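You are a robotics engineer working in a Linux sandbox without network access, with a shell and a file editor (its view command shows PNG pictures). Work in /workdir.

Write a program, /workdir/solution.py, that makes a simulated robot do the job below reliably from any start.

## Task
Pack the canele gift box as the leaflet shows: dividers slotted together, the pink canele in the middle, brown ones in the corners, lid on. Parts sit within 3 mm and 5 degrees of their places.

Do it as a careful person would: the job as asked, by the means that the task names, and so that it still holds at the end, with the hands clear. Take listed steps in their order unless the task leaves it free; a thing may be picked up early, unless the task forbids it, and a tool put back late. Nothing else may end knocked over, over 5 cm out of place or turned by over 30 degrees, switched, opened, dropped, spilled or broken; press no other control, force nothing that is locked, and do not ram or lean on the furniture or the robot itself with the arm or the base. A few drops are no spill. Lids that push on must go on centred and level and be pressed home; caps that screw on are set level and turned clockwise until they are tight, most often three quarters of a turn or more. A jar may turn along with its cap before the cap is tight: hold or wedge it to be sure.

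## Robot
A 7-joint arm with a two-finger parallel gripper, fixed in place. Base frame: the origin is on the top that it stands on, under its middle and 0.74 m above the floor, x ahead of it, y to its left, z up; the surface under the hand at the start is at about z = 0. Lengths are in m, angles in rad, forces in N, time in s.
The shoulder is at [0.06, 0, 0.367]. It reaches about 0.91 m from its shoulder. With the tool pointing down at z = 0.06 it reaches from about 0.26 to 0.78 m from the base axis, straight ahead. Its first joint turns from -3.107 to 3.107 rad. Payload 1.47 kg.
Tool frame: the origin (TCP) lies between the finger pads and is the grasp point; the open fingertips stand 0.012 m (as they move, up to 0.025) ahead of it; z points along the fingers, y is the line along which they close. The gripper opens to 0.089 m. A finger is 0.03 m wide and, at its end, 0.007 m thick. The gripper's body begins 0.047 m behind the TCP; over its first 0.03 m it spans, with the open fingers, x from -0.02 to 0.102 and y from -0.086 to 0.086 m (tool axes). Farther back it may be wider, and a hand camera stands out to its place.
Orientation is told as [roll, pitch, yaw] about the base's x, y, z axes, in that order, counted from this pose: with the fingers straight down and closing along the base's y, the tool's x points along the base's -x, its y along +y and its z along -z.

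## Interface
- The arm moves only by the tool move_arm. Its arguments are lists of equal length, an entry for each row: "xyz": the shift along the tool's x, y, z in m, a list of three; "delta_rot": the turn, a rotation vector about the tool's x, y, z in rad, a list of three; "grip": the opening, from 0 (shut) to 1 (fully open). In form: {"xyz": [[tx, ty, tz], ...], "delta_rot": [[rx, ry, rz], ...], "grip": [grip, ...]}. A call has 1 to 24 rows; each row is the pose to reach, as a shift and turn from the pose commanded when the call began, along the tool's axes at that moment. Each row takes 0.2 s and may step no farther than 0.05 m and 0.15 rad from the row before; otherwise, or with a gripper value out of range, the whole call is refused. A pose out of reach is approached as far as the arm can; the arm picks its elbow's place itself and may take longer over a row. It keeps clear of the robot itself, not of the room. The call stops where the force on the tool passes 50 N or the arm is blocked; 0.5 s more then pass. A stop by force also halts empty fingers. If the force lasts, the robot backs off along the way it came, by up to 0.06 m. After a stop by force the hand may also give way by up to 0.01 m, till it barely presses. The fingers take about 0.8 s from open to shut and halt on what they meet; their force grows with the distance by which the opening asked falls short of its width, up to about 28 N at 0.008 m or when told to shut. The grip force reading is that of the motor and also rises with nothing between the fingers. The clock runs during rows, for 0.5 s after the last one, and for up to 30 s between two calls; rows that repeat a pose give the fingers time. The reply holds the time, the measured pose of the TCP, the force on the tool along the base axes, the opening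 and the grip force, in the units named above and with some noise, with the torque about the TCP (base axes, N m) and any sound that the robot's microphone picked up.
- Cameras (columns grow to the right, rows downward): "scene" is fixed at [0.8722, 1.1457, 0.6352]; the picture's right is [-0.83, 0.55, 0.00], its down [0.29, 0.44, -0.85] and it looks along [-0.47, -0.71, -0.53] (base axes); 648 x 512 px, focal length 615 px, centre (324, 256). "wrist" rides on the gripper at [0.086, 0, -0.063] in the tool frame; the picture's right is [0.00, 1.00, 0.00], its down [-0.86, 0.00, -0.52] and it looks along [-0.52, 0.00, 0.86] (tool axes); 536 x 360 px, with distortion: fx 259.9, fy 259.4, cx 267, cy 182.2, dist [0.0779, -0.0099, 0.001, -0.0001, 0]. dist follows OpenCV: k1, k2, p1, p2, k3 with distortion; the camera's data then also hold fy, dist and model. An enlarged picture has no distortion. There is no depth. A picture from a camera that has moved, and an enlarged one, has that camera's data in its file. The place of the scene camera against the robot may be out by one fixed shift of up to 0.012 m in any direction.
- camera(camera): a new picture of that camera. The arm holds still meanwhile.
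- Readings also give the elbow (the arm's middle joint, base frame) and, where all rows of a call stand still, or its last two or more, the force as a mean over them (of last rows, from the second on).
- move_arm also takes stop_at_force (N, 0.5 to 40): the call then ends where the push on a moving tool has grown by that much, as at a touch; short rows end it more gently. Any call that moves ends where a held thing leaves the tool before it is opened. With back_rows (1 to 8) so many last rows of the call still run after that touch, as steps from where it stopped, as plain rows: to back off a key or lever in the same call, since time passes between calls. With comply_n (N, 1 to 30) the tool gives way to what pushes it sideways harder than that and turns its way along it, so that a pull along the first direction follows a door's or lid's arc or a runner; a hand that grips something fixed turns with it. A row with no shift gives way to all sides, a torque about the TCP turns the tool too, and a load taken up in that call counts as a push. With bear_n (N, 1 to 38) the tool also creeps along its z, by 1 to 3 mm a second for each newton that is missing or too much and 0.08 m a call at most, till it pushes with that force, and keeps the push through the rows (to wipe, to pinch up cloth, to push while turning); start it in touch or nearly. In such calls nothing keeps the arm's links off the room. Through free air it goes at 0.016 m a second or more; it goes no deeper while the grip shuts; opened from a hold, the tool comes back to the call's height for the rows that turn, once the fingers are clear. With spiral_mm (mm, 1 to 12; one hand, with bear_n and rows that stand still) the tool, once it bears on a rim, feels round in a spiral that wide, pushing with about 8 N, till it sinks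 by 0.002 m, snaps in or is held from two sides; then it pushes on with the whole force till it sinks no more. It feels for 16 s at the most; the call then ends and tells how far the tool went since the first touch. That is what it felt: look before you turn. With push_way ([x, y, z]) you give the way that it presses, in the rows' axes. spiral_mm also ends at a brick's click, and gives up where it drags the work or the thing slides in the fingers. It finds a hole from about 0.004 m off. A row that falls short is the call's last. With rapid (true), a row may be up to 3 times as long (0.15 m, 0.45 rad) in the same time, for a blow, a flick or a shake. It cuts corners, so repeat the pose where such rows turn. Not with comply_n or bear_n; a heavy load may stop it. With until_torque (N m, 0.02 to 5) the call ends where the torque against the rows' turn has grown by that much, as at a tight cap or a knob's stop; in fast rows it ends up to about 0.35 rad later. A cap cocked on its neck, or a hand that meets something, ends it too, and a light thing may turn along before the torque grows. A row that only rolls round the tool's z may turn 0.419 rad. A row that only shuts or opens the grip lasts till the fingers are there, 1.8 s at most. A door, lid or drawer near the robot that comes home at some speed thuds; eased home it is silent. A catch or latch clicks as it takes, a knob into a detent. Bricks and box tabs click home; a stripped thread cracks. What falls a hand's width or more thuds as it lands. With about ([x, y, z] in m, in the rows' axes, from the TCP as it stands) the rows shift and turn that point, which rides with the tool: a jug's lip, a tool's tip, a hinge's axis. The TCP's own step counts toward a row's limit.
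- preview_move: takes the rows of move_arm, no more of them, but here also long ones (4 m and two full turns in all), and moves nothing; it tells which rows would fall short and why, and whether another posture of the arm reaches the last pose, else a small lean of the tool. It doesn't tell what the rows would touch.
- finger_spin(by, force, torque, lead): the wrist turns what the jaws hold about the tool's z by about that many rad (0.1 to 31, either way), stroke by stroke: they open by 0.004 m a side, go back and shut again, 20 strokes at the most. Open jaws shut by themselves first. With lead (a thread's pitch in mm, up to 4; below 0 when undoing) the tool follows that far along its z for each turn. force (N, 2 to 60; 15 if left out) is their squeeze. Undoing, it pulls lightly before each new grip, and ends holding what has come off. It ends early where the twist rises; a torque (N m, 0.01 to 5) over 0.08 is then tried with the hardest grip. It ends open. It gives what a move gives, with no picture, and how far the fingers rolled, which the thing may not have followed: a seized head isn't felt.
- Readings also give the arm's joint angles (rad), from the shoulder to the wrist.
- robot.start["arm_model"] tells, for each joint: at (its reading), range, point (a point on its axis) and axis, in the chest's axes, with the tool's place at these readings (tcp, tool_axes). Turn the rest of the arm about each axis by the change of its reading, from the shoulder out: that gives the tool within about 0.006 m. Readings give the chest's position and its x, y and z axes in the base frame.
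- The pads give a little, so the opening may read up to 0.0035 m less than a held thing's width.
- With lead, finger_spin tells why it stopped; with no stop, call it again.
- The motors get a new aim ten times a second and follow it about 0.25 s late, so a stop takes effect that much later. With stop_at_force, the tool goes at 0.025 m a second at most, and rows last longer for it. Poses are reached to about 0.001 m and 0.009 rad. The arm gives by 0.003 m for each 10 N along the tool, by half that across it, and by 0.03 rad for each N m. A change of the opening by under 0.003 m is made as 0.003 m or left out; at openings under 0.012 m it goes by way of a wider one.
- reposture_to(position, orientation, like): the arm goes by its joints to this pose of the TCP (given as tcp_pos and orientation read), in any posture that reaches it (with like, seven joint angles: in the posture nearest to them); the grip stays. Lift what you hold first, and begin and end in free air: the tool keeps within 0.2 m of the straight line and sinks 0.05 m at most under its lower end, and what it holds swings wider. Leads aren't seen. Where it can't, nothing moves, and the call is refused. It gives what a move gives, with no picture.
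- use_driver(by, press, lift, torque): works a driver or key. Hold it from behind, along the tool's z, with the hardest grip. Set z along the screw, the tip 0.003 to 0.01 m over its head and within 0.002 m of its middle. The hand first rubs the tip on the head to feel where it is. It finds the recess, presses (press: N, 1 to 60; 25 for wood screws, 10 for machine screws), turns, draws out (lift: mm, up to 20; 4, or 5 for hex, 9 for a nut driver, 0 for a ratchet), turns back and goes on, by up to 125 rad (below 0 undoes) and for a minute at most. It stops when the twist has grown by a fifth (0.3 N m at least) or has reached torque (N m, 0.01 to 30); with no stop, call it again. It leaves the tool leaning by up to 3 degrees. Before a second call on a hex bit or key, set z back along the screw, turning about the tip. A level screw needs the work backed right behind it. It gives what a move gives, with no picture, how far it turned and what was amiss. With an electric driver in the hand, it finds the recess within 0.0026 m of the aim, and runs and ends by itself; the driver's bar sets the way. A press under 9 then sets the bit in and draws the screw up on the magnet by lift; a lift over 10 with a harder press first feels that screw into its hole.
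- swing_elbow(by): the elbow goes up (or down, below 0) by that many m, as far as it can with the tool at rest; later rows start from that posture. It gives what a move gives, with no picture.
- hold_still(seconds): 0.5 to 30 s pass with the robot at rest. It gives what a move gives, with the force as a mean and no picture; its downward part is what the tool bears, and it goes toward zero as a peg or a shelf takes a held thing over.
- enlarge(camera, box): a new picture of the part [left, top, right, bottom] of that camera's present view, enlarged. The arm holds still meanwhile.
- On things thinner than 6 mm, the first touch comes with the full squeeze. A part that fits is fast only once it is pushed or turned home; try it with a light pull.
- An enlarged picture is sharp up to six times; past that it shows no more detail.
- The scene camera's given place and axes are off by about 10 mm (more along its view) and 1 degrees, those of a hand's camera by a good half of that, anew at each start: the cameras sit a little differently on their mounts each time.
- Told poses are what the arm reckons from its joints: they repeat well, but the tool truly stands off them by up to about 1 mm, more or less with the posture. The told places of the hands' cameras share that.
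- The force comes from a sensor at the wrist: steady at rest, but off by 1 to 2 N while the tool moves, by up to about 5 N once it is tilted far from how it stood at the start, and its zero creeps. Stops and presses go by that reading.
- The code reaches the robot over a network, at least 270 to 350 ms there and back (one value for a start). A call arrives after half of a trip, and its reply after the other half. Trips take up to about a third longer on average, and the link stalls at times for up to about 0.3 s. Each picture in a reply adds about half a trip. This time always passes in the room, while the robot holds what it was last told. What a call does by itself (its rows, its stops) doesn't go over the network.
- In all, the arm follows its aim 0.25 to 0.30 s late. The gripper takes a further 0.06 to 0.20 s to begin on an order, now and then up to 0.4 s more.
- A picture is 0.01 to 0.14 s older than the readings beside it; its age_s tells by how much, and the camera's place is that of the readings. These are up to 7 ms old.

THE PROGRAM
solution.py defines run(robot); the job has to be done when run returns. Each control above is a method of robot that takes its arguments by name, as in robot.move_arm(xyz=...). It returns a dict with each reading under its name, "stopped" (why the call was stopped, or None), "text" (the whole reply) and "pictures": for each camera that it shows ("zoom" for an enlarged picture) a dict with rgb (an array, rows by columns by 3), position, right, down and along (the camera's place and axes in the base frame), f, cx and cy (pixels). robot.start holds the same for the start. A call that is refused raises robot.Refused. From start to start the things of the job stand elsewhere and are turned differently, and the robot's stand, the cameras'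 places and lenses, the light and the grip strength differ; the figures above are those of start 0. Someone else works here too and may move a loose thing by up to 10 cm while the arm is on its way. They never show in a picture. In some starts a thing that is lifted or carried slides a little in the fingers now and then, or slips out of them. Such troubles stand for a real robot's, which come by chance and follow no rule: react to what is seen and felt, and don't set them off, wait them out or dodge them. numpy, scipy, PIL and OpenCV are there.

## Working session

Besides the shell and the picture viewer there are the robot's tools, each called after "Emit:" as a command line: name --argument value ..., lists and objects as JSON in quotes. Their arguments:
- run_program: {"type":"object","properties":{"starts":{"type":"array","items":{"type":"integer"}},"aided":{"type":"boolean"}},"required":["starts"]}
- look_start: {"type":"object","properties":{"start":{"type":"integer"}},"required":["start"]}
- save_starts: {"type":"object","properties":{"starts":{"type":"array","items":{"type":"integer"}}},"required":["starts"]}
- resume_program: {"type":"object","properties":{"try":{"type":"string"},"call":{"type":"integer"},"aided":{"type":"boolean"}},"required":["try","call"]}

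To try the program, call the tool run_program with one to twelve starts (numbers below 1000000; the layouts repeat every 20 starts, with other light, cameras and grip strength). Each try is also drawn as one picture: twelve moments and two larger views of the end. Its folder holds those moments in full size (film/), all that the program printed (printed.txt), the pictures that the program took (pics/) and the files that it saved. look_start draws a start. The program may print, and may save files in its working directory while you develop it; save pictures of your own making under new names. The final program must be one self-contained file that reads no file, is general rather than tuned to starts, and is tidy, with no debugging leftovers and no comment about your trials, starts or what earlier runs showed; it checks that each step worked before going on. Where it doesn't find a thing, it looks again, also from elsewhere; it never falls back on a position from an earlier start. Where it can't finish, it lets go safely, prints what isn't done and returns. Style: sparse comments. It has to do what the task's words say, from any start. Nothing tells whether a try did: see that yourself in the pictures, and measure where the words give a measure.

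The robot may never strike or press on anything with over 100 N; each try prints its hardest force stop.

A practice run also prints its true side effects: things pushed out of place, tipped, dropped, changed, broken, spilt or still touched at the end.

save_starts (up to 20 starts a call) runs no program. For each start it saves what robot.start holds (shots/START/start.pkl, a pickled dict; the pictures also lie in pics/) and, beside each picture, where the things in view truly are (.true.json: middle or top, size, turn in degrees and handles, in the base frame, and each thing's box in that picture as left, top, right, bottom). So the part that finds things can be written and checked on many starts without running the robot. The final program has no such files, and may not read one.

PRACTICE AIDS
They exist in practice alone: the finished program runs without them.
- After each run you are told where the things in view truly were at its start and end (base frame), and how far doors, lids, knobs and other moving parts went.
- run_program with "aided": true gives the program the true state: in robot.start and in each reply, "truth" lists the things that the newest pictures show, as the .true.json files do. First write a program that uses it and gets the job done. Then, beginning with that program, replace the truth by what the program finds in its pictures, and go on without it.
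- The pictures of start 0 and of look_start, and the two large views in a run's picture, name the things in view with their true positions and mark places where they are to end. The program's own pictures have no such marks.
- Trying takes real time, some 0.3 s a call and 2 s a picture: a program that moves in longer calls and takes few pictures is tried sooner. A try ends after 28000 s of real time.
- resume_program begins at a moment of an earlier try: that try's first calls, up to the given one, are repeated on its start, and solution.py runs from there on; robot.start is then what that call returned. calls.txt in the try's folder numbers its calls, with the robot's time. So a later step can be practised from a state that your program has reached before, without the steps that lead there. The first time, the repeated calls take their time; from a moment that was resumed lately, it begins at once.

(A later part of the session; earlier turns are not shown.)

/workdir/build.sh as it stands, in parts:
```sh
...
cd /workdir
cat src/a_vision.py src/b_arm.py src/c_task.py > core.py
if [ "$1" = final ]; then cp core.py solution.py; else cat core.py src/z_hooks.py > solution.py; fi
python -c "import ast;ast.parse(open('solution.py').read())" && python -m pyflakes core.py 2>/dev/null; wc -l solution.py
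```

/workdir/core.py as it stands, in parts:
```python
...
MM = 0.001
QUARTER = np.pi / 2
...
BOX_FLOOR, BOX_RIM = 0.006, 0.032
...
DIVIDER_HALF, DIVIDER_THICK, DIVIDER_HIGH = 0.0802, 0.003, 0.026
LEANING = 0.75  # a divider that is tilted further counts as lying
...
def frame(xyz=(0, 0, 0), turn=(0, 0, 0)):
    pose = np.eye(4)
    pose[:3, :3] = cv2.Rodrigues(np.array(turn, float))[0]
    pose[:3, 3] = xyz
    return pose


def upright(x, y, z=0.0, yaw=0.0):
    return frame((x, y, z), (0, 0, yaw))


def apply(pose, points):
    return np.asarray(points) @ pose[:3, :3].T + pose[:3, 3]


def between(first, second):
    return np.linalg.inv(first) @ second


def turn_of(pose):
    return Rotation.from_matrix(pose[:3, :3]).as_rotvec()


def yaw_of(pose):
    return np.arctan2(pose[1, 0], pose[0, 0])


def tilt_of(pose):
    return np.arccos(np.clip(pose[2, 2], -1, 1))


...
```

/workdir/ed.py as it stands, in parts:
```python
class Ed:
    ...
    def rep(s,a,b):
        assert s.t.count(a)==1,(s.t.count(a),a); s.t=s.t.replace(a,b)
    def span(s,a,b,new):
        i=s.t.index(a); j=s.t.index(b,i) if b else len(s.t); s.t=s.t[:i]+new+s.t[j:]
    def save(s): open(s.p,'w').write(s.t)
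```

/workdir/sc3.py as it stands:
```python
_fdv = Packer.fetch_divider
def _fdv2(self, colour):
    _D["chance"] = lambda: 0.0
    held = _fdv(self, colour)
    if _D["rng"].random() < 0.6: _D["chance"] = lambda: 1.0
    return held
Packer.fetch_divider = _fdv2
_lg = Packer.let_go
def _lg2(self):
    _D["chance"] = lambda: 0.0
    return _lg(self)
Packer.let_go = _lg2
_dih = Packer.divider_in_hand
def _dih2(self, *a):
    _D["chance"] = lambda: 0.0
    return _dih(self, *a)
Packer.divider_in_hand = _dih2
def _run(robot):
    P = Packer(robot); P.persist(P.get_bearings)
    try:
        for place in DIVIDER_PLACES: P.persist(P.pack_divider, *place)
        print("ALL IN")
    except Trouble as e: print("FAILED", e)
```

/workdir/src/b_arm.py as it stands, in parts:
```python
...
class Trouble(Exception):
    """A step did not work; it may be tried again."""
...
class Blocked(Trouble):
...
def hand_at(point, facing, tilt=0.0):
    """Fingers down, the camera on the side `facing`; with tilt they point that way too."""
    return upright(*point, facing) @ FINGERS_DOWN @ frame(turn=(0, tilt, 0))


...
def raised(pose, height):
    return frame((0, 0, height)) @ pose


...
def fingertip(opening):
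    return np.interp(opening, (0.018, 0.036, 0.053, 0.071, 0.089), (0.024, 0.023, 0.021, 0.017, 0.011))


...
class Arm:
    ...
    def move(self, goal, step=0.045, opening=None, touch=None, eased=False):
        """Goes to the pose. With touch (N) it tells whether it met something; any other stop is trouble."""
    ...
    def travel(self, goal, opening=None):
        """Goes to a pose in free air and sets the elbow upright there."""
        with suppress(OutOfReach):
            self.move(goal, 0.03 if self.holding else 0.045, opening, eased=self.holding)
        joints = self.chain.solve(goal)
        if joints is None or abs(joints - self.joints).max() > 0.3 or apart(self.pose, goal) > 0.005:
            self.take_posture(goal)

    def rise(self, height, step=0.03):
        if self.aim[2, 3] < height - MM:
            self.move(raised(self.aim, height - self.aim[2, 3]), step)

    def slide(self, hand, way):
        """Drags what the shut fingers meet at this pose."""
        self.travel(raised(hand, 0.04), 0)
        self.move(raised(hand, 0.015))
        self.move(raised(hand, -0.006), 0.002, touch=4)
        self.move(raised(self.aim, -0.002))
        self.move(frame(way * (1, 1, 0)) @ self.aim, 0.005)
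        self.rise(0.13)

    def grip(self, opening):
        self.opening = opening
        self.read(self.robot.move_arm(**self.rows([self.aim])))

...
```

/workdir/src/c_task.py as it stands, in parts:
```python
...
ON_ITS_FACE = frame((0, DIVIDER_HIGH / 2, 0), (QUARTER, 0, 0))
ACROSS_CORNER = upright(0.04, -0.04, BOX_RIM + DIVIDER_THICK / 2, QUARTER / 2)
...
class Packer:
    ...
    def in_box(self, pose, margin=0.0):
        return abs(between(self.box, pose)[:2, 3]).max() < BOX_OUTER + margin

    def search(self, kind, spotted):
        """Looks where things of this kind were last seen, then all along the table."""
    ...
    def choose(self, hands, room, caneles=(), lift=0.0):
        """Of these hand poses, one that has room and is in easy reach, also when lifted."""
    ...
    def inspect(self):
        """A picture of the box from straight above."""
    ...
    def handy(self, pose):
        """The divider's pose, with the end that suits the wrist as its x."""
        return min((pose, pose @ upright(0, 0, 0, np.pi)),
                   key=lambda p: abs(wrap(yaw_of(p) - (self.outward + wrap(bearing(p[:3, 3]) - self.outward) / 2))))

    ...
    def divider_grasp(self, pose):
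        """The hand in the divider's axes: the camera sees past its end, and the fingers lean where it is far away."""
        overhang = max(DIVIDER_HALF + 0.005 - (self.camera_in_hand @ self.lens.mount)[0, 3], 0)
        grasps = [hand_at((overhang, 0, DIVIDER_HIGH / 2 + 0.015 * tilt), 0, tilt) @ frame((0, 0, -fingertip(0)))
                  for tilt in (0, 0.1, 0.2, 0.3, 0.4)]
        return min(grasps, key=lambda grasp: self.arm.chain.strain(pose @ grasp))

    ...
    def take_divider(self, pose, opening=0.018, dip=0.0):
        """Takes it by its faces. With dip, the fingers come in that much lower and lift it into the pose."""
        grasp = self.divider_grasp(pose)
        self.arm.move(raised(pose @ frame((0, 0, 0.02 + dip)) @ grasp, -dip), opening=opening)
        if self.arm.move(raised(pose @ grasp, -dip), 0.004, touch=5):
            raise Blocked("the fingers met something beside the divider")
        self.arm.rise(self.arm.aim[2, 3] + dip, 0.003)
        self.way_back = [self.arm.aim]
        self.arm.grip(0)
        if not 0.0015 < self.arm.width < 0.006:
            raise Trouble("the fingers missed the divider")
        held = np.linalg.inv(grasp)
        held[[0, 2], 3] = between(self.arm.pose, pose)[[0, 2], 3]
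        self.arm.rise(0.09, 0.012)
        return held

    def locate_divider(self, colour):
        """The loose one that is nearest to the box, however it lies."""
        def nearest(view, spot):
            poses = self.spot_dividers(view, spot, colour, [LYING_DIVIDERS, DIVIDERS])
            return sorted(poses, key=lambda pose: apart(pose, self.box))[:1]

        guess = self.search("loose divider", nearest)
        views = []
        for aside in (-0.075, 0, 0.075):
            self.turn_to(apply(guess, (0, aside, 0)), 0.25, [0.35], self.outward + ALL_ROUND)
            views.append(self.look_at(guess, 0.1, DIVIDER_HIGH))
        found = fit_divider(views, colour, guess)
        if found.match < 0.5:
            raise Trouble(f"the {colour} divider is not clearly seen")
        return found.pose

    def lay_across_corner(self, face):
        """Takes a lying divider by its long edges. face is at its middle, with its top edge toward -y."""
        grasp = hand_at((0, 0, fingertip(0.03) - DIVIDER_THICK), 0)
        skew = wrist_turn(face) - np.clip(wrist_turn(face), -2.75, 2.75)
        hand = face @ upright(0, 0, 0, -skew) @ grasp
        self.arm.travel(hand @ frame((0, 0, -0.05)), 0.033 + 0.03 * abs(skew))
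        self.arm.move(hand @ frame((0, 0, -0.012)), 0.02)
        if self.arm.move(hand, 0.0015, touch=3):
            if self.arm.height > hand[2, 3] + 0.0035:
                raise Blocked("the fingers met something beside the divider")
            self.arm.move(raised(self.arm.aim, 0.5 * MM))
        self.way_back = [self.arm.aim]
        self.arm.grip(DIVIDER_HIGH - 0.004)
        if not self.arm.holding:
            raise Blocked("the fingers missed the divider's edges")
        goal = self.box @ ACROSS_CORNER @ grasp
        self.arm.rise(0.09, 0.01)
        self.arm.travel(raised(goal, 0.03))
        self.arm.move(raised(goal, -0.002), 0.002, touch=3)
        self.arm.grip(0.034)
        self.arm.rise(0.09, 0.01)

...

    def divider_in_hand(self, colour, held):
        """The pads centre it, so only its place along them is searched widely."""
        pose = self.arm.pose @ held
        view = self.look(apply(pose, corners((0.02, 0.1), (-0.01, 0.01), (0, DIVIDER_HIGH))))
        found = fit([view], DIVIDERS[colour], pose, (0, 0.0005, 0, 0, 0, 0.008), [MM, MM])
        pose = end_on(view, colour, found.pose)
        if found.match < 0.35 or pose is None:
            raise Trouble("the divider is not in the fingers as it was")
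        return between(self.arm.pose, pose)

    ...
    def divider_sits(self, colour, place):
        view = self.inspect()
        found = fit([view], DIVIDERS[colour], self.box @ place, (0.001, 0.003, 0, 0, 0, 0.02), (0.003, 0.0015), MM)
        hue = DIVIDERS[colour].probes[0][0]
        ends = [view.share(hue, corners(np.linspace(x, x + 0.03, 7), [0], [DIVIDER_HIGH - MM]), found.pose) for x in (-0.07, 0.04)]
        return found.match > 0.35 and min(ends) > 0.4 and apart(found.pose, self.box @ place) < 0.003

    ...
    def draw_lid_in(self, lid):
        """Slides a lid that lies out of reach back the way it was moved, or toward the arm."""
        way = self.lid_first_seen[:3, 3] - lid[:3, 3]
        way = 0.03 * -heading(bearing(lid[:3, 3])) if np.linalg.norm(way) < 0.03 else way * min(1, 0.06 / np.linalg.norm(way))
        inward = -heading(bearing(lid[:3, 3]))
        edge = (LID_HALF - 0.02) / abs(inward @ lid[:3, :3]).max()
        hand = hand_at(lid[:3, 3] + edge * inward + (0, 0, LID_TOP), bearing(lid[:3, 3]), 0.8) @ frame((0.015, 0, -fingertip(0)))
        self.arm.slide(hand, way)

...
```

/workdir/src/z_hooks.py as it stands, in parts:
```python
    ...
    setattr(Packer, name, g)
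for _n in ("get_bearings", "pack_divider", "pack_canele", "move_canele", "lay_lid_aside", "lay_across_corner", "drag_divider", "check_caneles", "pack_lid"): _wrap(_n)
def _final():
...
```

View /workdir/runs/029_start22/film.png

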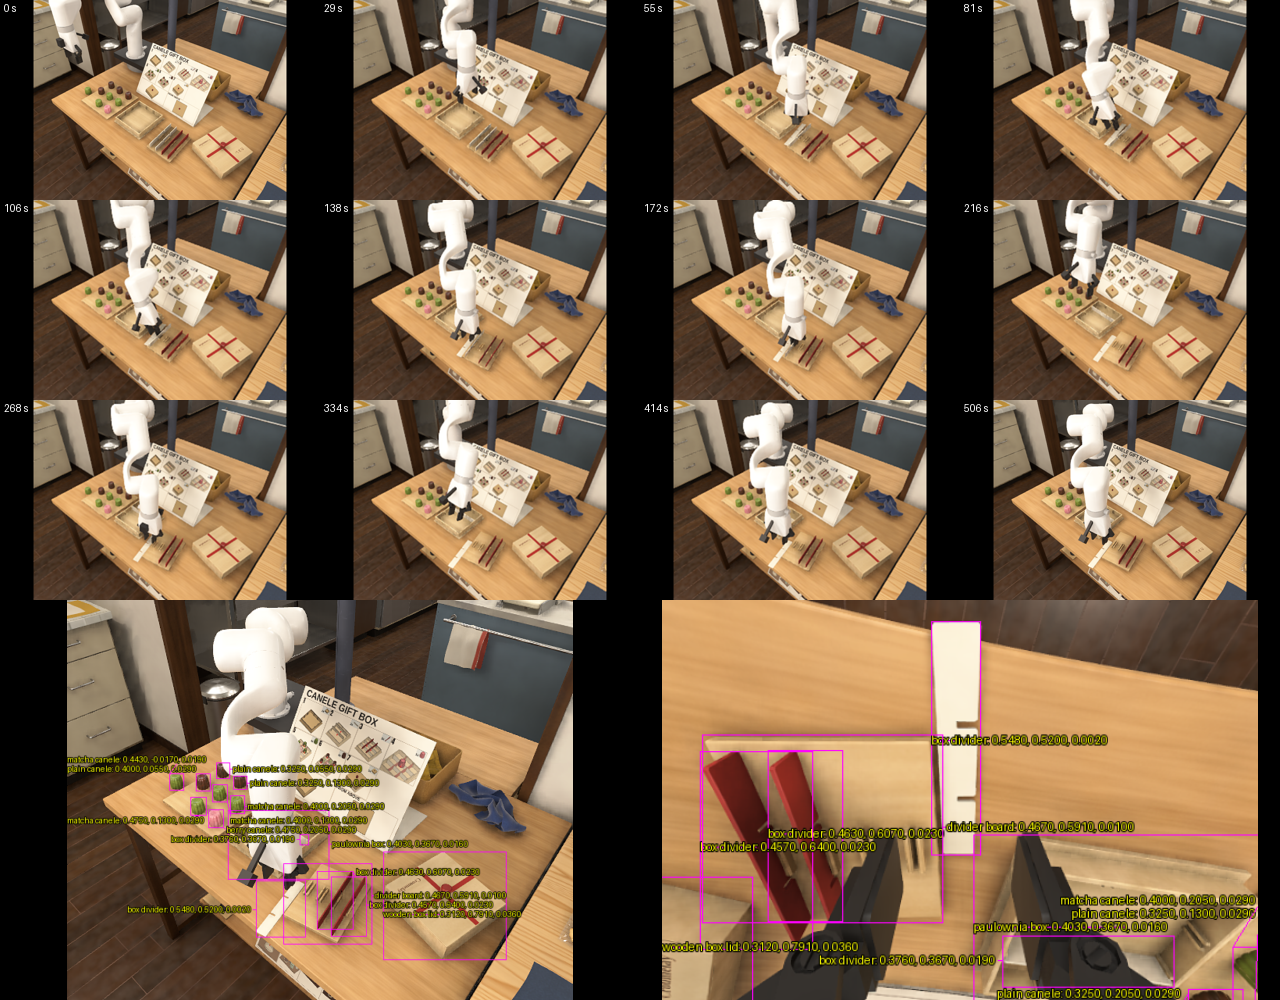

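```bash
cd /workdir && python - <<'EOF'
from ed import Ed
e=Ed('src/b_arm.py')
e.span('''    def slide(self''','''    def grip(self''','''    def sweep(self, hand, way, press=-MM):
        """Lowers the shut fingers to the pose or till they touch, presses that much further and moves them along."""
        self.travel(raised(hand, 0.04), 0)
        self.move(hand, 0.003, touch=4)
        self.move(raised(self.aim, -press))
        self.move(frame(way * (1, 1, 0)) @ self.aim, 0.005)
        self.rise(0.13)

''')
e.save()
e=Ed('src/c_task.py')
e.rep('''        self.arm.slide(hand, way)''','''        self.arm.sweep(raised(hand, -0.004), way, 0.002)''')
e.rep('''        guess = self.search("loose divider", nearest)
''','''        self.inspect()
        guess = self.search("loose divider", nearest)
''')
e.rep('''        if found.match < 0.5:
            raise Trouble(f"the {colour} divider is not clearly seen")
''','''        self.last_seen["loose divider"] = found.pose[:3, 3]
        if found.match < 0.6:
            raise Trouble(f"the {colour} divider is not clearly seen")
''')
e.span('''    def lay_across_corner(''','''    def divider_in_hand(''','''    def take_upright(self, pose):
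        pose = self.handy(pose)
        self.arm.travel(raised(pose @ self.divider_grasp(pose), 0.05), 0.009)
        try:
            return self.take_divider(pose, 0.009)
        except Blocked:
            if not self.in_box(pose):
                self.arm.rise(0.09, 0.01)
                side = self.box @ upright(0, 0, 0, QUARTER * (1 + np.sign(between(self.box, pose)[1, 3])))
                inside = hand_at(apply(side, (0, 0.066, BOX_RIM - 0.01 + fingertip(0))), self.outward)
                self.arm.sweep(inside, 0.028 * side[:3, 1])
            raise

    def lay_across_corner(self, face, along):
        """Takes a lying divider by its long edges, that far from its middle."""
        def strain(option):
            grasp, rest = option
            return max(self.arm.chain.strain(pose @ grasp) for pose in (face, raised(face, 0.06), rest))

        # Taken from the other end, it has to go by way of the next corner.
        options = [(hand_at((along, 0, -DIVIDER_THICK / 2 - MM + 0.012 * abs(tilt)), 2 * turn, tilt) @ frame((0, 0, -fingertip(0.03))),
                    self.box @ upright(0, 0, 0, turn) @ ACROSS_CORNER) for turn in (0, QUARTER) for tilt in (0, 0.15, -0.15, 0.3, -0.3)]
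        grasp, rest = min(options, key=lambda option: max(strain(option), 0.8))
        hand = face @ grasp
        self.arm.travel(raised(hand @ frame((0, 0, -0.01)), 0.04), 0.033)
        if not self.arm.move(hand @ frame((0, 0, -0.01)), 0.003, touch=3) and self.arm.move(hand, 0.0015, touch=3):
            self.arm.move(raised(self.arm.aim, MM / 2))
        if self.arm.height > hand[2, 3] + 0.004:
            raise Blocked("the fingers met something beside the divider")
        self.way_back = [self.arm.aim]
        self.arm.grip(DIVIDER_HIGH - 0.004)
        if not self.arm.holding:
            raise Blocked("the fingers missed the divider's edges")
        self.arm.rise(0.1, 0.01)
        self.last_seen["loose divider"] = self.box[:3, 3]
        self.arm.travel(raised(rest @ grasp, 0.03))
        self.arm.move(raised(rest @ grasp, -0.002), 0.002, touch=3)
        self.arm.grip(0.034)

    def fetch_lying(self, face):
        """Brings it across the corner, or first pushes an end of it out from between the box and the rack."""
        beside = apply(np.linalg.inv(face), [self.box[:3, 3], self.last_seen["divider"]])[:, 0]
        short, way = min((max(way * beside) + 0.045, way) for way in (-1, 1))
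        try:
            self.lay_across_corner(face, 0.068 * way if short < 0.005 else 0)
        except Blocked:
            if self.in_box(face) or short < -0.03:
                raise
            self.arm.rise(0.09, 0.01)
            behind = apply(face, (-way * (DIVIDER_HALF + 0.02), -0.006 * face[2, 1], -0.002))
            self.arm.sweep(self.choose([hand_at(behind + (0, 0, fingertip(0)), yaw_of(face) + turn) for turn in (0, np.pi)], 0),
                           way * face[:3, 0] * np.clip(short + 0.01, 0.025, 0.055))

    def recover_divider(self, colour):
        """Takes a divider that may have fallen and returns its pose in the hand."""
        for _ in range(6):
            pose = self.locate_divider(colour)
            if tilt_of(pose) < LEANING:
                return self.take_upright(pose)
            face = pose @ upright(0, 0, 0, np.pi * (pose[2, 1] < 0)) @ np.linalg.inv(ON_ITS_FACE)
            if abs(face[2, 1]) < 0.21:
                face = face @ frame(turn=(-face[2, 1], 0, 0))
            offset = between(self.box @ ACROSS_CORNER, face)
            if np.linalg.norm(offset[:3, 3]) < 0.01 and np.linalg.norm(turn_of(offset)) < 0.25:
                pose = face @ ON_ITS_FACE @ frame(turn=(-QUARTER / 2, 0, 0))
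                self.arm.travel(raised(pose @ self.divider_grasp(pose), 0.05), 0.027)
                return self.take_divider(pose, 0.027, 0.013)
            self.fetch_lying(face)
        raise Trouble(f"the {colour} divider does not lie where it can be taken")

''')
e.rep('''        self.arm.move(raised(pose @ frame((0, 0, 0.02 + dip)) @ grasp, -dip), opening=opening)''','''        self.arm.move(raised(pose @ frame((0, 0, 0.022 + dip)) @ grasp, -dip), opening=opening)''')
e.save()
e=Ed('src/z_hooks.py')
e.rep('"drag_divider"','"take_upright", "fetch_lying"')
e.save()
EOF
sed -i 's/< 0.6: _D/< 0.7: _D/' sc3.py; python inj.py sc3.py
```

```text
1641 solution.py
```

Emit:
run_program --starts '[20,22,24,26,33,37]' --aided true

```text
start 20: the program ran to its end; ended at 289 s after 168 calls; force stops 0; side effects: none; picture: runs/030_start20/film.png
truly, at the start (base frame, m): paulownia box middle [0.476, 0.33, 0.016], turned 98.0 degrees; box divider middle [0.493, 0.472, 0.023], turned -178.0 degrees; box divider middle [0.492, 0.506, 0.023], turned -178.0 degrees; box divider middle [0.491, 0.54, 0.023], turned -178.0 degrees; box divider middle [0.49, 0.574, 0.023], turned -178.0 degrees; plain canele middle [0.375, 0.005, 0.029], turned 90.0 degrees; plain canele middle [0.375, 0.08, 0.029], turned 107.0 degrees; plain canele middle [0.375, 0.155, 0.029], turned 124.0 degrees; plain canele middle [0.45, 0.005, 0.029], turned 141.0 degrees; matcha canele middle [0.45, 0.08, 0.029], turned 158.0 degrees; matcha canele middle [0.45, 0.155, 0.029], turned 175.0 degrees; matcha canele middle [0.525, 0.005, 0.029], turned -168.0 degrees; matcha canele middle [0.525, 0.08, 0.029], turned -151.0 degrees; berry canele middle [0.525, 0.155,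 0.029], turned -134.0 degrees; wooden box lid middle [0.396, 0.738, 0.036], turned 25.0 degrees; canele box leaflet middle [0.21, 0.372, 0.133], turned 90.0 degrees
truly, at the end (base frame, m): paulownia box middle [0.478, 0.329, 0.016], turned 97.0 degrees; box divider middle [0.504, 0.333, 0.019], turned -82.0 degrees; box divider middle [0.451, 0.326, 0.019], turned -82.0 degrees; box divider middle [0.481, 0.303, 0.019], turned -173.0 degrees; box divider middle [0.474, 0.356, 0.019], turned -172.0 degrees; plain canele middle [0.375, 0.005, 0.029], turned 90.0 degrees; plain canele middle [0.375, 0.08, 0.029], turned 107.0 degrees; plain canele middle [0.375, 0.155, 0.029], turned 124.0 degrees; plain canele middle [0.45, 0.005, 0.029], turned 141.0 degrees; matcha canele middle [0.45, 0.08, 0.029], turned 158.0 degrees; matcha canele middle [0.45, 0.155, 0.029], turned 175.0 degrees; matcha canele middle [0.525, 0.005, 0.029], turned -168.0 degrees; matcha canele middle [0.525, 0.08, 0.029], turned -151.0 degrees; berry canele middle [0.525, 0.155, 0.029], turned -134.0 degrees; wooden box lid middle [0.396, 0.738, 0.036], turned 25.0 degrees; canele box leaflet middle [0.21, 0.372, 0.133], turned 90.0 degrees
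DROP 46 17 19
T 46 pack_divider the move was stopped: the held thing left the tool (injected)
DROP 88 8 14
T 88 pack_divider the move was stopped: the held thing left the tool (injected)
ALL IN
off  calls 168

start 22: the program ran to its end; ended at 519 s after 286 calls; force stops 0; side effects: none; picture: runs/030_start22/film.png
truly, at the start (base frame, m): paulownia box middle [0.405, 0.371, 0.016], turned 90.0 degrees; box divider middle [0.42, 0.529, 0.023], turned -178.0 degrees; box divider middle [0.419, 0.563, 0.023], turned -178.0 degrees; box divider middle [0.418, 0.597, 0.023], turned -178.0 degrees; box divider middle [0.417, 0.631, 0.023], turned -178.0 degrees; plain canele middle [0.325, 0.055, 0.029], turned 90.0 degrees; plain canele middle [0.325, 0.13, 0.029], turned 107.0 degrees; plain canele middle [0.325, 0.205, 0.029], turned 124.0 degrees; plain canele middle [0.4, 0.055, 0.029], turned 141.0 degrees; matcha canele middle [0.4, 0.13, 0.029], turned 158.0 degrees; matcha canele middle [0.4, 0.205, 0.029], turned 175.0 degrees; matcha canele middle [0.443, -0.017, 0.019], turned -98.0 degrees; matcha canele middle [0.475, 0.13, 0.029], turned -151.0 degrees; berry canele middle [0.475, 0.205, 0.029], turned -134.0 degrees; wooden box lid middle [0.312, 0.791, 0.036], turned -15.0 degrees; canele board middle [0.4, 0.13, 0.005], turned 90.0 degrees
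truly, at the end (base frame, m): paulownia box middle [0.405, 0.371, 0.016], turned 90.0 degrees; box divider middle [0.432, 0.371, 0.019], turned 90.0 degrees; box divider middle [0.378, 0.371, 0.019], turned -90.0 degrees; box divider middle [0.405, 0.344, 0.019], turned 180.0 degrees; box divider middle [0.405, 0.398, 0.019], turned 180.0 degrees; plain canele middle [0.325, 0.055, 0.029], turned 90.0 degrees; plain canele middle [0.325, 0.13, 0.029], turned 107.0 degrees; plain canele middle [0.325, 0.205, 0.029], turned 124.0 degrees; plain canele middle [0.4, 0.055, 0.029], turned 141.0 degrees; matcha canele middle [0.4, 0.13, 0.029], turned 158.0 degrees; matcha canele middle [0.4, 0.205, 0.029], turned 175.0 degrees; matcha canele middle [0.443, -0.017, 0.019], turned -98.0 degrees; matcha canele middle [0.475, 0.13, 0.029], turned -151.0 degrees; berry canele middle [0.475, 0.205, 0.029], turned -134.0 degrees; wooden box lid middle [0.312, 0.791, 0.036], turned -15.0 degrees; canele box leaflet middle [0.16, 0.402, 0.133], turned 88.0 degrees
DROP 28 9 18
T 28 pack_divider the move was stopped: the held thing left the tool (injected)
DROP 97 9 18
T 97 pack_divider the move was stopped: the held thing left the tool (injected)
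T 148 pack_divider the move was stopped: stopped in row 2: the held thing left the tool; the commanded pose is now the measured one
DROP 215 1 15
T 215 pack_divider the move was stopped: the held thing left the tool (injected)
T 235 take_upright the move was stopped: stopped in row 4: the held thing left the tool; the commanded pose is now the measured one
T 235 pack_divider the move was stopped: stopped in row 4: the held thing left the tool; the commanded pose is now the measured one
ALL IN
off  calls 286

start 24: the program ran to its end; ended at 283 s after 165 calls; force stops 0; side effects: none; picture: runs/030_start24/film.png
truly, at the start (base frame, m): paulownia box middle [0.483, 0.333, 0.016], turned 82.0 degrees; box divider middle [0.45, 0.474, 0.023], turned -180.0 degrees; box divider middle [0.45, 0.508, 0.023], turned -180.0 degrees; box divider middle [0.45, 0.542, 0.023], turned -180.0 degrees; box divider middle [0.45, 0.576, 0.023], turned -180.0 degrees; plain canele middle [0.375, 0.005, 0.029], turned 90.0 degrees; plain canele middle [0.375, 0.08, 0.029], turned 107.0 degrees; plain canele middle [0.375, 0.155, 0.029], turned 124.0 degrees; plain canele middle [0.45, 0.005, 0.029], turned 141.0 degrees; matcha canele middle [0.45, 0.08, 0.029], turned 158.0 degrees; matcha canele middle [0.45, 0.155, 0.029], turned 175.0 degrees; matcha canele middle [0.49, -0.064, 0.019], turned -32.0 degrees; matcha canele middle [0.525, 0.08, 0.029], turned -151.0 degrees; berry canele middle [0.525, 0.155, 0.029], turned -134.0 degrees; wooden box lid middle [0.359, 0.737, 0.036], turned 91.0 degrees; canele box leaflet middle [0.214, 0.38, 0.133], turned 90.0 degrees
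truly, at the end (base frame, m): paulownia box middle [0.483, 0.333, 0.016], turned 82.0 degrees; box divider middle [0.51, 0.329, 0.019], turned -98.0 degrees; box divider middle [0.456, 0.337, 0.019], turned -98.0 degrees; box divider middle [0.479, 0.306, 0.019], turned 172.0 degrees; box divider middle [0.487, 0.36, 0.019], turned 172.0 degrees; plain canele middle [0.375, 0.005, 0.029], turned 90.0 degrees; plain canele middle [0.375, 0.08, 0.029], turned 107.0 degrees; plain canele middle [0.375, 0.155, 0.029], turned 124.0 degrees; plain canele middle [0.45, 0.005, 0.029], turned 141.0 degrees; matcha canele middle [0.45, 0.08, 0.029], turned 158.0 degrees; matcha canele middle [0.45, 0.155, 0.029], turned 175.0 degrees; matcha canele middle [0.49, -0.064, 0.019], turned -32.0 degrees; matcha canele middle [0.525, 0.08, 0.029], turned -151.0 degrees; berry canele middle [0.525, 0.155, 0.029], turned -134.0 degrees; wooden box lid middle [0.359, 0.737, 0.036], turned 91.0 degrees; canele box leaflet middle [0.214, 0.38, 0.133], turned 90.0 degrees
DROP 28 9 17
T 28 pack_divider the move was stopped: the held thing left the tool (injected)
DROP 135 12 13
T 135 pack_divider the move was stopped: the held thing left the tool (injected)
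ALL IN
off  calls 165

start 26: the program ran to its end; ended at 434 s after 249 calls; force stops 0; side effects: none; picture: runs/030_start26/film.png
truly, at the start (base frame, m): paulownia box middle [0.368, -0.415, 0.016], turned -1.0 degrees; box divider middle [0.524, -0.4, 0.023], turned 90.0 degrees; box divider middle [0.558, -0.4, 0.023], turned 90.0 degrees; box divider middle [0.592, -0.4, 0.023], turned 90.0 degrees; box divider middle [0.626, -0.4, 0.023], turned 90.0 degrees; plain canele middle [0.055, -0.325, 0.029], turned 0.0 degrees; plain canele middle [0.13, -0.325, 0.029], turned 17.0 degrees; plain canele middle [0.205, -0.325, 0.029], turned 34.0 degrees; plain canele middle [0.055, -0.4, 0.029], turned 51.0 degrees; matcha canele middle [0.13, -0.4, 0.029], turned 68.0 degrees; matcha canele middle [0.205, -0.4, 0.029], turned 85.0 degrees; matcha canele middle [0.055, -0.475, 0.029], turned 102.0 degrees; matcha canele middle [0.13, -0.475, 0.029], turned 119.0 degrees; berry canele middle [0.205, -0.475, 0.029], turned 136.0 degrees; wooden box lid middle [0.753, -0.341, 0.036], turned -88.0 degrees; canele box leaflet middle [0.322, -0.159, 0.133], turned -1.0 degrees
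truly, at the end (base frame, m): paulownia box middle [0.368, -0.417, 0.016], turned 0.0 degrees; box divider middle [0.368, -0.391, 0.019], turned 180.0 degrees; box divider middle [0.368, -0.444, 0.019], turned 180.0 degrees; box divider middle [0.341, -0.418, 0.019], turned 90.0 degrees; box divider middle [0.395, -0.417, 0.019], turned 90.0 degrees; plain canele middle [0.055, -0.325, 0.029], turned 0.0 degrees; plain canele middle [0.13, -0.325, 0.029], turned 17.0 degrees; plain canele middle [0.205, -0.325, 0.029], turned 34.0 degrees; plain canele middle [0.055, -0.4, 0.029], turned 51.0 degrees; matcha canele middle [0.13, -0.4, 0.029], turned 68.0 degrees; matcha canele middle [0.205, -0.4, 0.029], turned 85.0 degrees; matcha canele middle [0.055, -0.475, 0.029], turned 102.0 degrees; matcha canele middle [0.13, -0.475, 0.029], turned 119.0 degrees; berry canele middle [0.205, -0.475, 0.029], turned 136.0 degrees; wooden box lid middle [0.753, -0.341, 0.036], turned -88.0 degrees; canele box leaflet middle [0.322, -0.159, 0.133], turned -1.0 degrees
DROP 29 3 18
T 29 pack_divider the move was stopped: the held thing left the tool (injected)
T 45 lay_across_corner the fingers met something beside the divider
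T 102 pack_divider no divider is to be seen
DROP 170 15 15
T 170 pack_divider the move was stopped: the held thing left the tool (injected)
DROP 219 5 14
T 219 pack_divider the move was stopped: the held thing left the tool (injected)
ALL IN
off  calls 249

start 33: the program ran to its end; ended at 924 s after 509 calls; force stops 0; side effects: none; picture: runs/030_start33/film.png
truly, at the start (base frame, m): paulownia box middle [0.395, 0.327, 0.016], turned 95.0 degrees; box divider middle [0.384, 0.483, 0.023], turned 167.0 degrees; box divider middle [0.392, 0.516, 0.023], turned 167.0 degrees; box divider middle [0.399, 0.549, 0.023], turned 167.0 degrees; box divider middle [0.407, 0.582, 0.023], turned 167.0 degrees; plain canele middle [0.325, 0.005, 0.029], turned 90.0 degrees; plain canele middle [0.325, 0.08, 0.029], turned 107.0 degrees; plain canele middle [0.325, 0.155, 0.029], turned 124.0 degrees; plain canele middle [0.4, 0.005, 0.029], turned 141.0 degrees; matcha canele middle [0.4, 0.08, 0.029], turned 158.0 degrees; matcha canele middle [0.4, 0.155, 0.029], turned 175.0 degrees; matcha canele middle [0.475, 0.005, 0.029], turned -168.0 degrees; matcha canele middle [0.475, 0.08, 0.029], turned -151.0 degrees; berry canele middle [0.475, 0.155, 0.029], turned -134.0 degrees; wooden box lid middle [0.454, 0.748, 0.036], turned -108.0 degrees; canele board middle [0.4, 0.08, 0.005], turned 90.0 degrees
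truly, at the end (base frame, m): paulownia box middle [0.395, 0.324, 0.016], turned 95.0 degrees; box divider middle [0.422, 0.326, 0.019], turned -85.0 degrees; box divider middle [0.368, 0.322, 0.019], turned -85.0 degrees; box divider middle [0.397, 0.297, 0.019], turned -175.0 degrees; box divider middle [0.482, 0.437, 0.007], turned 175.0 degrees; plain canele middle [0.325, 0.005, 0.029], turned 90.0 degrees; plain canele middle [0.325, 0.08, 0.029], turned 107.0 degrees; plain canele middle [0.325, 0.155, 0.029], turned 124.0 degrees; matcha canele middle [0.475, 0.005, 0.029], turned -168.0 degrees; matcha canele middle [0.475, 0.08, 0.029], turned -151.0 degrees; wooden box lid middle [0.454, 0.748, 0.036], turned -108.0 degrees; divider board middle [0.395, 0.531, 0.01], turned 77.0 degrees; canele board middle [0.4, 0.08, 0.005], turned 90.0 degrees; canele box leaflet middle [0.153, 0.359, 0.133], turned 90.0 degrees
DROP 93 13 13
T 93 pack_divider the move was stopped: the held thing left the tool (injected)
T 116 lay_across_corner the fingers met something beside the divider
T 138 lay_across_corner the fingers met something beside the divider
T 160 lay_across_corner the fingers met something beside the divider
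T 160 fetch_lying the fingers met something beside the divider
T 160 pack_divider the fingers met something beside the divider
T 180 lay_across_corner the fingers met something beside the divider
T 180 fetch_lying the fingers met something beside the divider
T 180 pack_divider the fingers met something beside the divider
T 202 lay_across_corner the fingers met something beside the divider
T 202 fetch_lying the fingers met something beside the divider
T 202 pack_divider the fingers met something beside the divider
T 228 lay_across_corner the fingers met something beside the divider
T 254 lay_across_corner the fingers met something beside the divider
T 280 lay_across_corner the fingers met something beside the divider
T 326 lay_across_corner the fingers met something beside the divider
T 326 fetch_lying the fingers met something beside the divider
T 326 pack_divider the fingers met something beside the divider
T 374 lay_across_corner the fingers met something beside the divider
T 420 lay_across_corner the fingers met something beside the divider
T 420 fetch_lying the fingers met something beside the divider
T 420 pack_divider the fingers met something beside the divider
T 463 lay_across_corner the fingers met something beside the divider
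T 507 lay_across_corner the fingers met something beside the divider
T 507 fetch_lying the fingers met something beside the divider
T 507 pack_divider the fingers met something beside the divider
FAILED the fingers met something beside the divider
off  calls 509

start 37: the program ran to its end; ended at 231 s after 135 calls; force stops 0; side effects: none; picture: runs/030_start37/film.png
truly, at the start (base frame, m): paulownia box middle [0.409, 0.326, 0.016], turned 97.0 degrees; box divider middle [0.4, 0.474, 0.023], turned -180.0 degrees; box divider middle [0.4, 0.508, 0.023], turned -180.0 degrees; box divider middle [0.4, 0.542, 0.023], turned -180.0 degrees; box divider middle [0.4, 0.576, 0.023], turned -180.0 degrees; plain canele middle [0.325, 0.005, 0.029], turned 90.0 degrees; plain canele middle [0.325, 0.08, 0.029], turned 107.0 degrees; plain canele middle [0.325, 0.155, 0.029], turned 124.0 degrees; plain canele middle [0.389, 0.004, 0.029], turned -55.0 degrees; matcha canele middle [0.4, 0.08, 0.029], turned 158.0 degrees; matcha canele middle [0.4, 0.155, 0.029], turned 175.0 degrees; matcha canele middle [0.475, 0.005, 0.029], turned -168.0 degrees; matcha canele middle [0.475, 0.08, 0.029], turned -151.0 degrees; berry canele middle [0.475, 0.155, 0.029], turned -134.0 degrees; wooden box lid middle [0.469, 0.736, 0.036], turned -35.0 degrees; canele box leaflet middle [0.159, 0.369, 0.133], turned 91.0 degrees
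truly, at the end (base frame, m): paulownia box middle [0.409, 0.326, 0.016], turned 98.0 degrees; box divider middle [0.435, 0.33, 0.019], turned -82.0 degrees; box divider middle [0.382, 0.323, 0.019], turned -82.0 degrees; box divider middle [0.412, 0.3, 0.019], turned -172.0 degrees; box divider middle [0.405, 0.353, 0.019], turned -172.0 degrees; plain canele middle [0.325, 0.005, 0.029], turned 90.0 degrees; plain canele middle [0.325, 0.08, 0.029], turned 107.0 degrees; plain canele middle [0.325, 0.155, 0.029], turned 124.0 degrees; plain canele middle [0.389, 0.004, 0.029], turned -55.0 degrees; matcha canele middle [0.4, 0.08, 0.029], turned 158.0 degrees; matcha canele middle [0.4, 0.155, 0.029], turned 175.0 degrees; matcha canele middle [0.475, 0.005, 0.029], turned -168.0 degrees; matcha canele middle [0.475, 0.08, 0.029], turned -151.0 degrees; berry canele middle [0.475, 0.155, 0.029], turned -134.0 degrees; wooden box lid middle [0.469, 0.736, 0.036], turned -35.0 degrees; canele box leaflet middle [0.159, 0.369, 0.133], turned 91.0 degrees
DROP 44 18 20
T 44 pack_divider the move was stopped: the held thing left the tool (injected)
T 102 pack_divider the move was stopped: stopped in row 4: the held thing left the tool; the commanded pose is now the measured one
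ALL IN
off  calls 135
```

```bash
cd /workdir && ls && wc -l src/* && cat build.sh && cat c.sh
```

```text
build.sh
c.sh
core.py
dev
ed.py
inj.py
kin.py
m1.png
m2.png
m3.png
mkres.py
mont.py
pics
runs
sc1.py
sc2.py
sc3.py
shots
solution.py
src
src_v1
src_v2
src_v3
src_v4
src_v5
start0
t46.py
  446 src/a_vision.py
  229 src/b_arm.py
  851 src/c_task.py
  115 src/z_hooks.py
 1641 total
#!/bin/sh
cd /workdir
cat src/a_vision.py src/b_arm.py src/c_task.py > core.py
if [ "$1" = final ]; then cp core.py solution.py; else cat core.py src/z_hooks.py > solution.py; fi
python -c "import ast;ast.parse(open('solution.py').read())" && python -m pyflakes core.py 2>/dev/null; wc -l solution.py
#!/bin/sh
awk -v a=$2 -v b=$3 '/^   [0-9]+ /{n=$1} n>=a&&n<=b' /workdir/runs/$1/out.txt | sed 's/("stopped in row \([0-9]*\): the force on the tool changed.*/TOUCH\1/; s/ doubt[0-9.]*//; s/ q3=[-0-9.]*//' | cut -c1-${4:-150}
```

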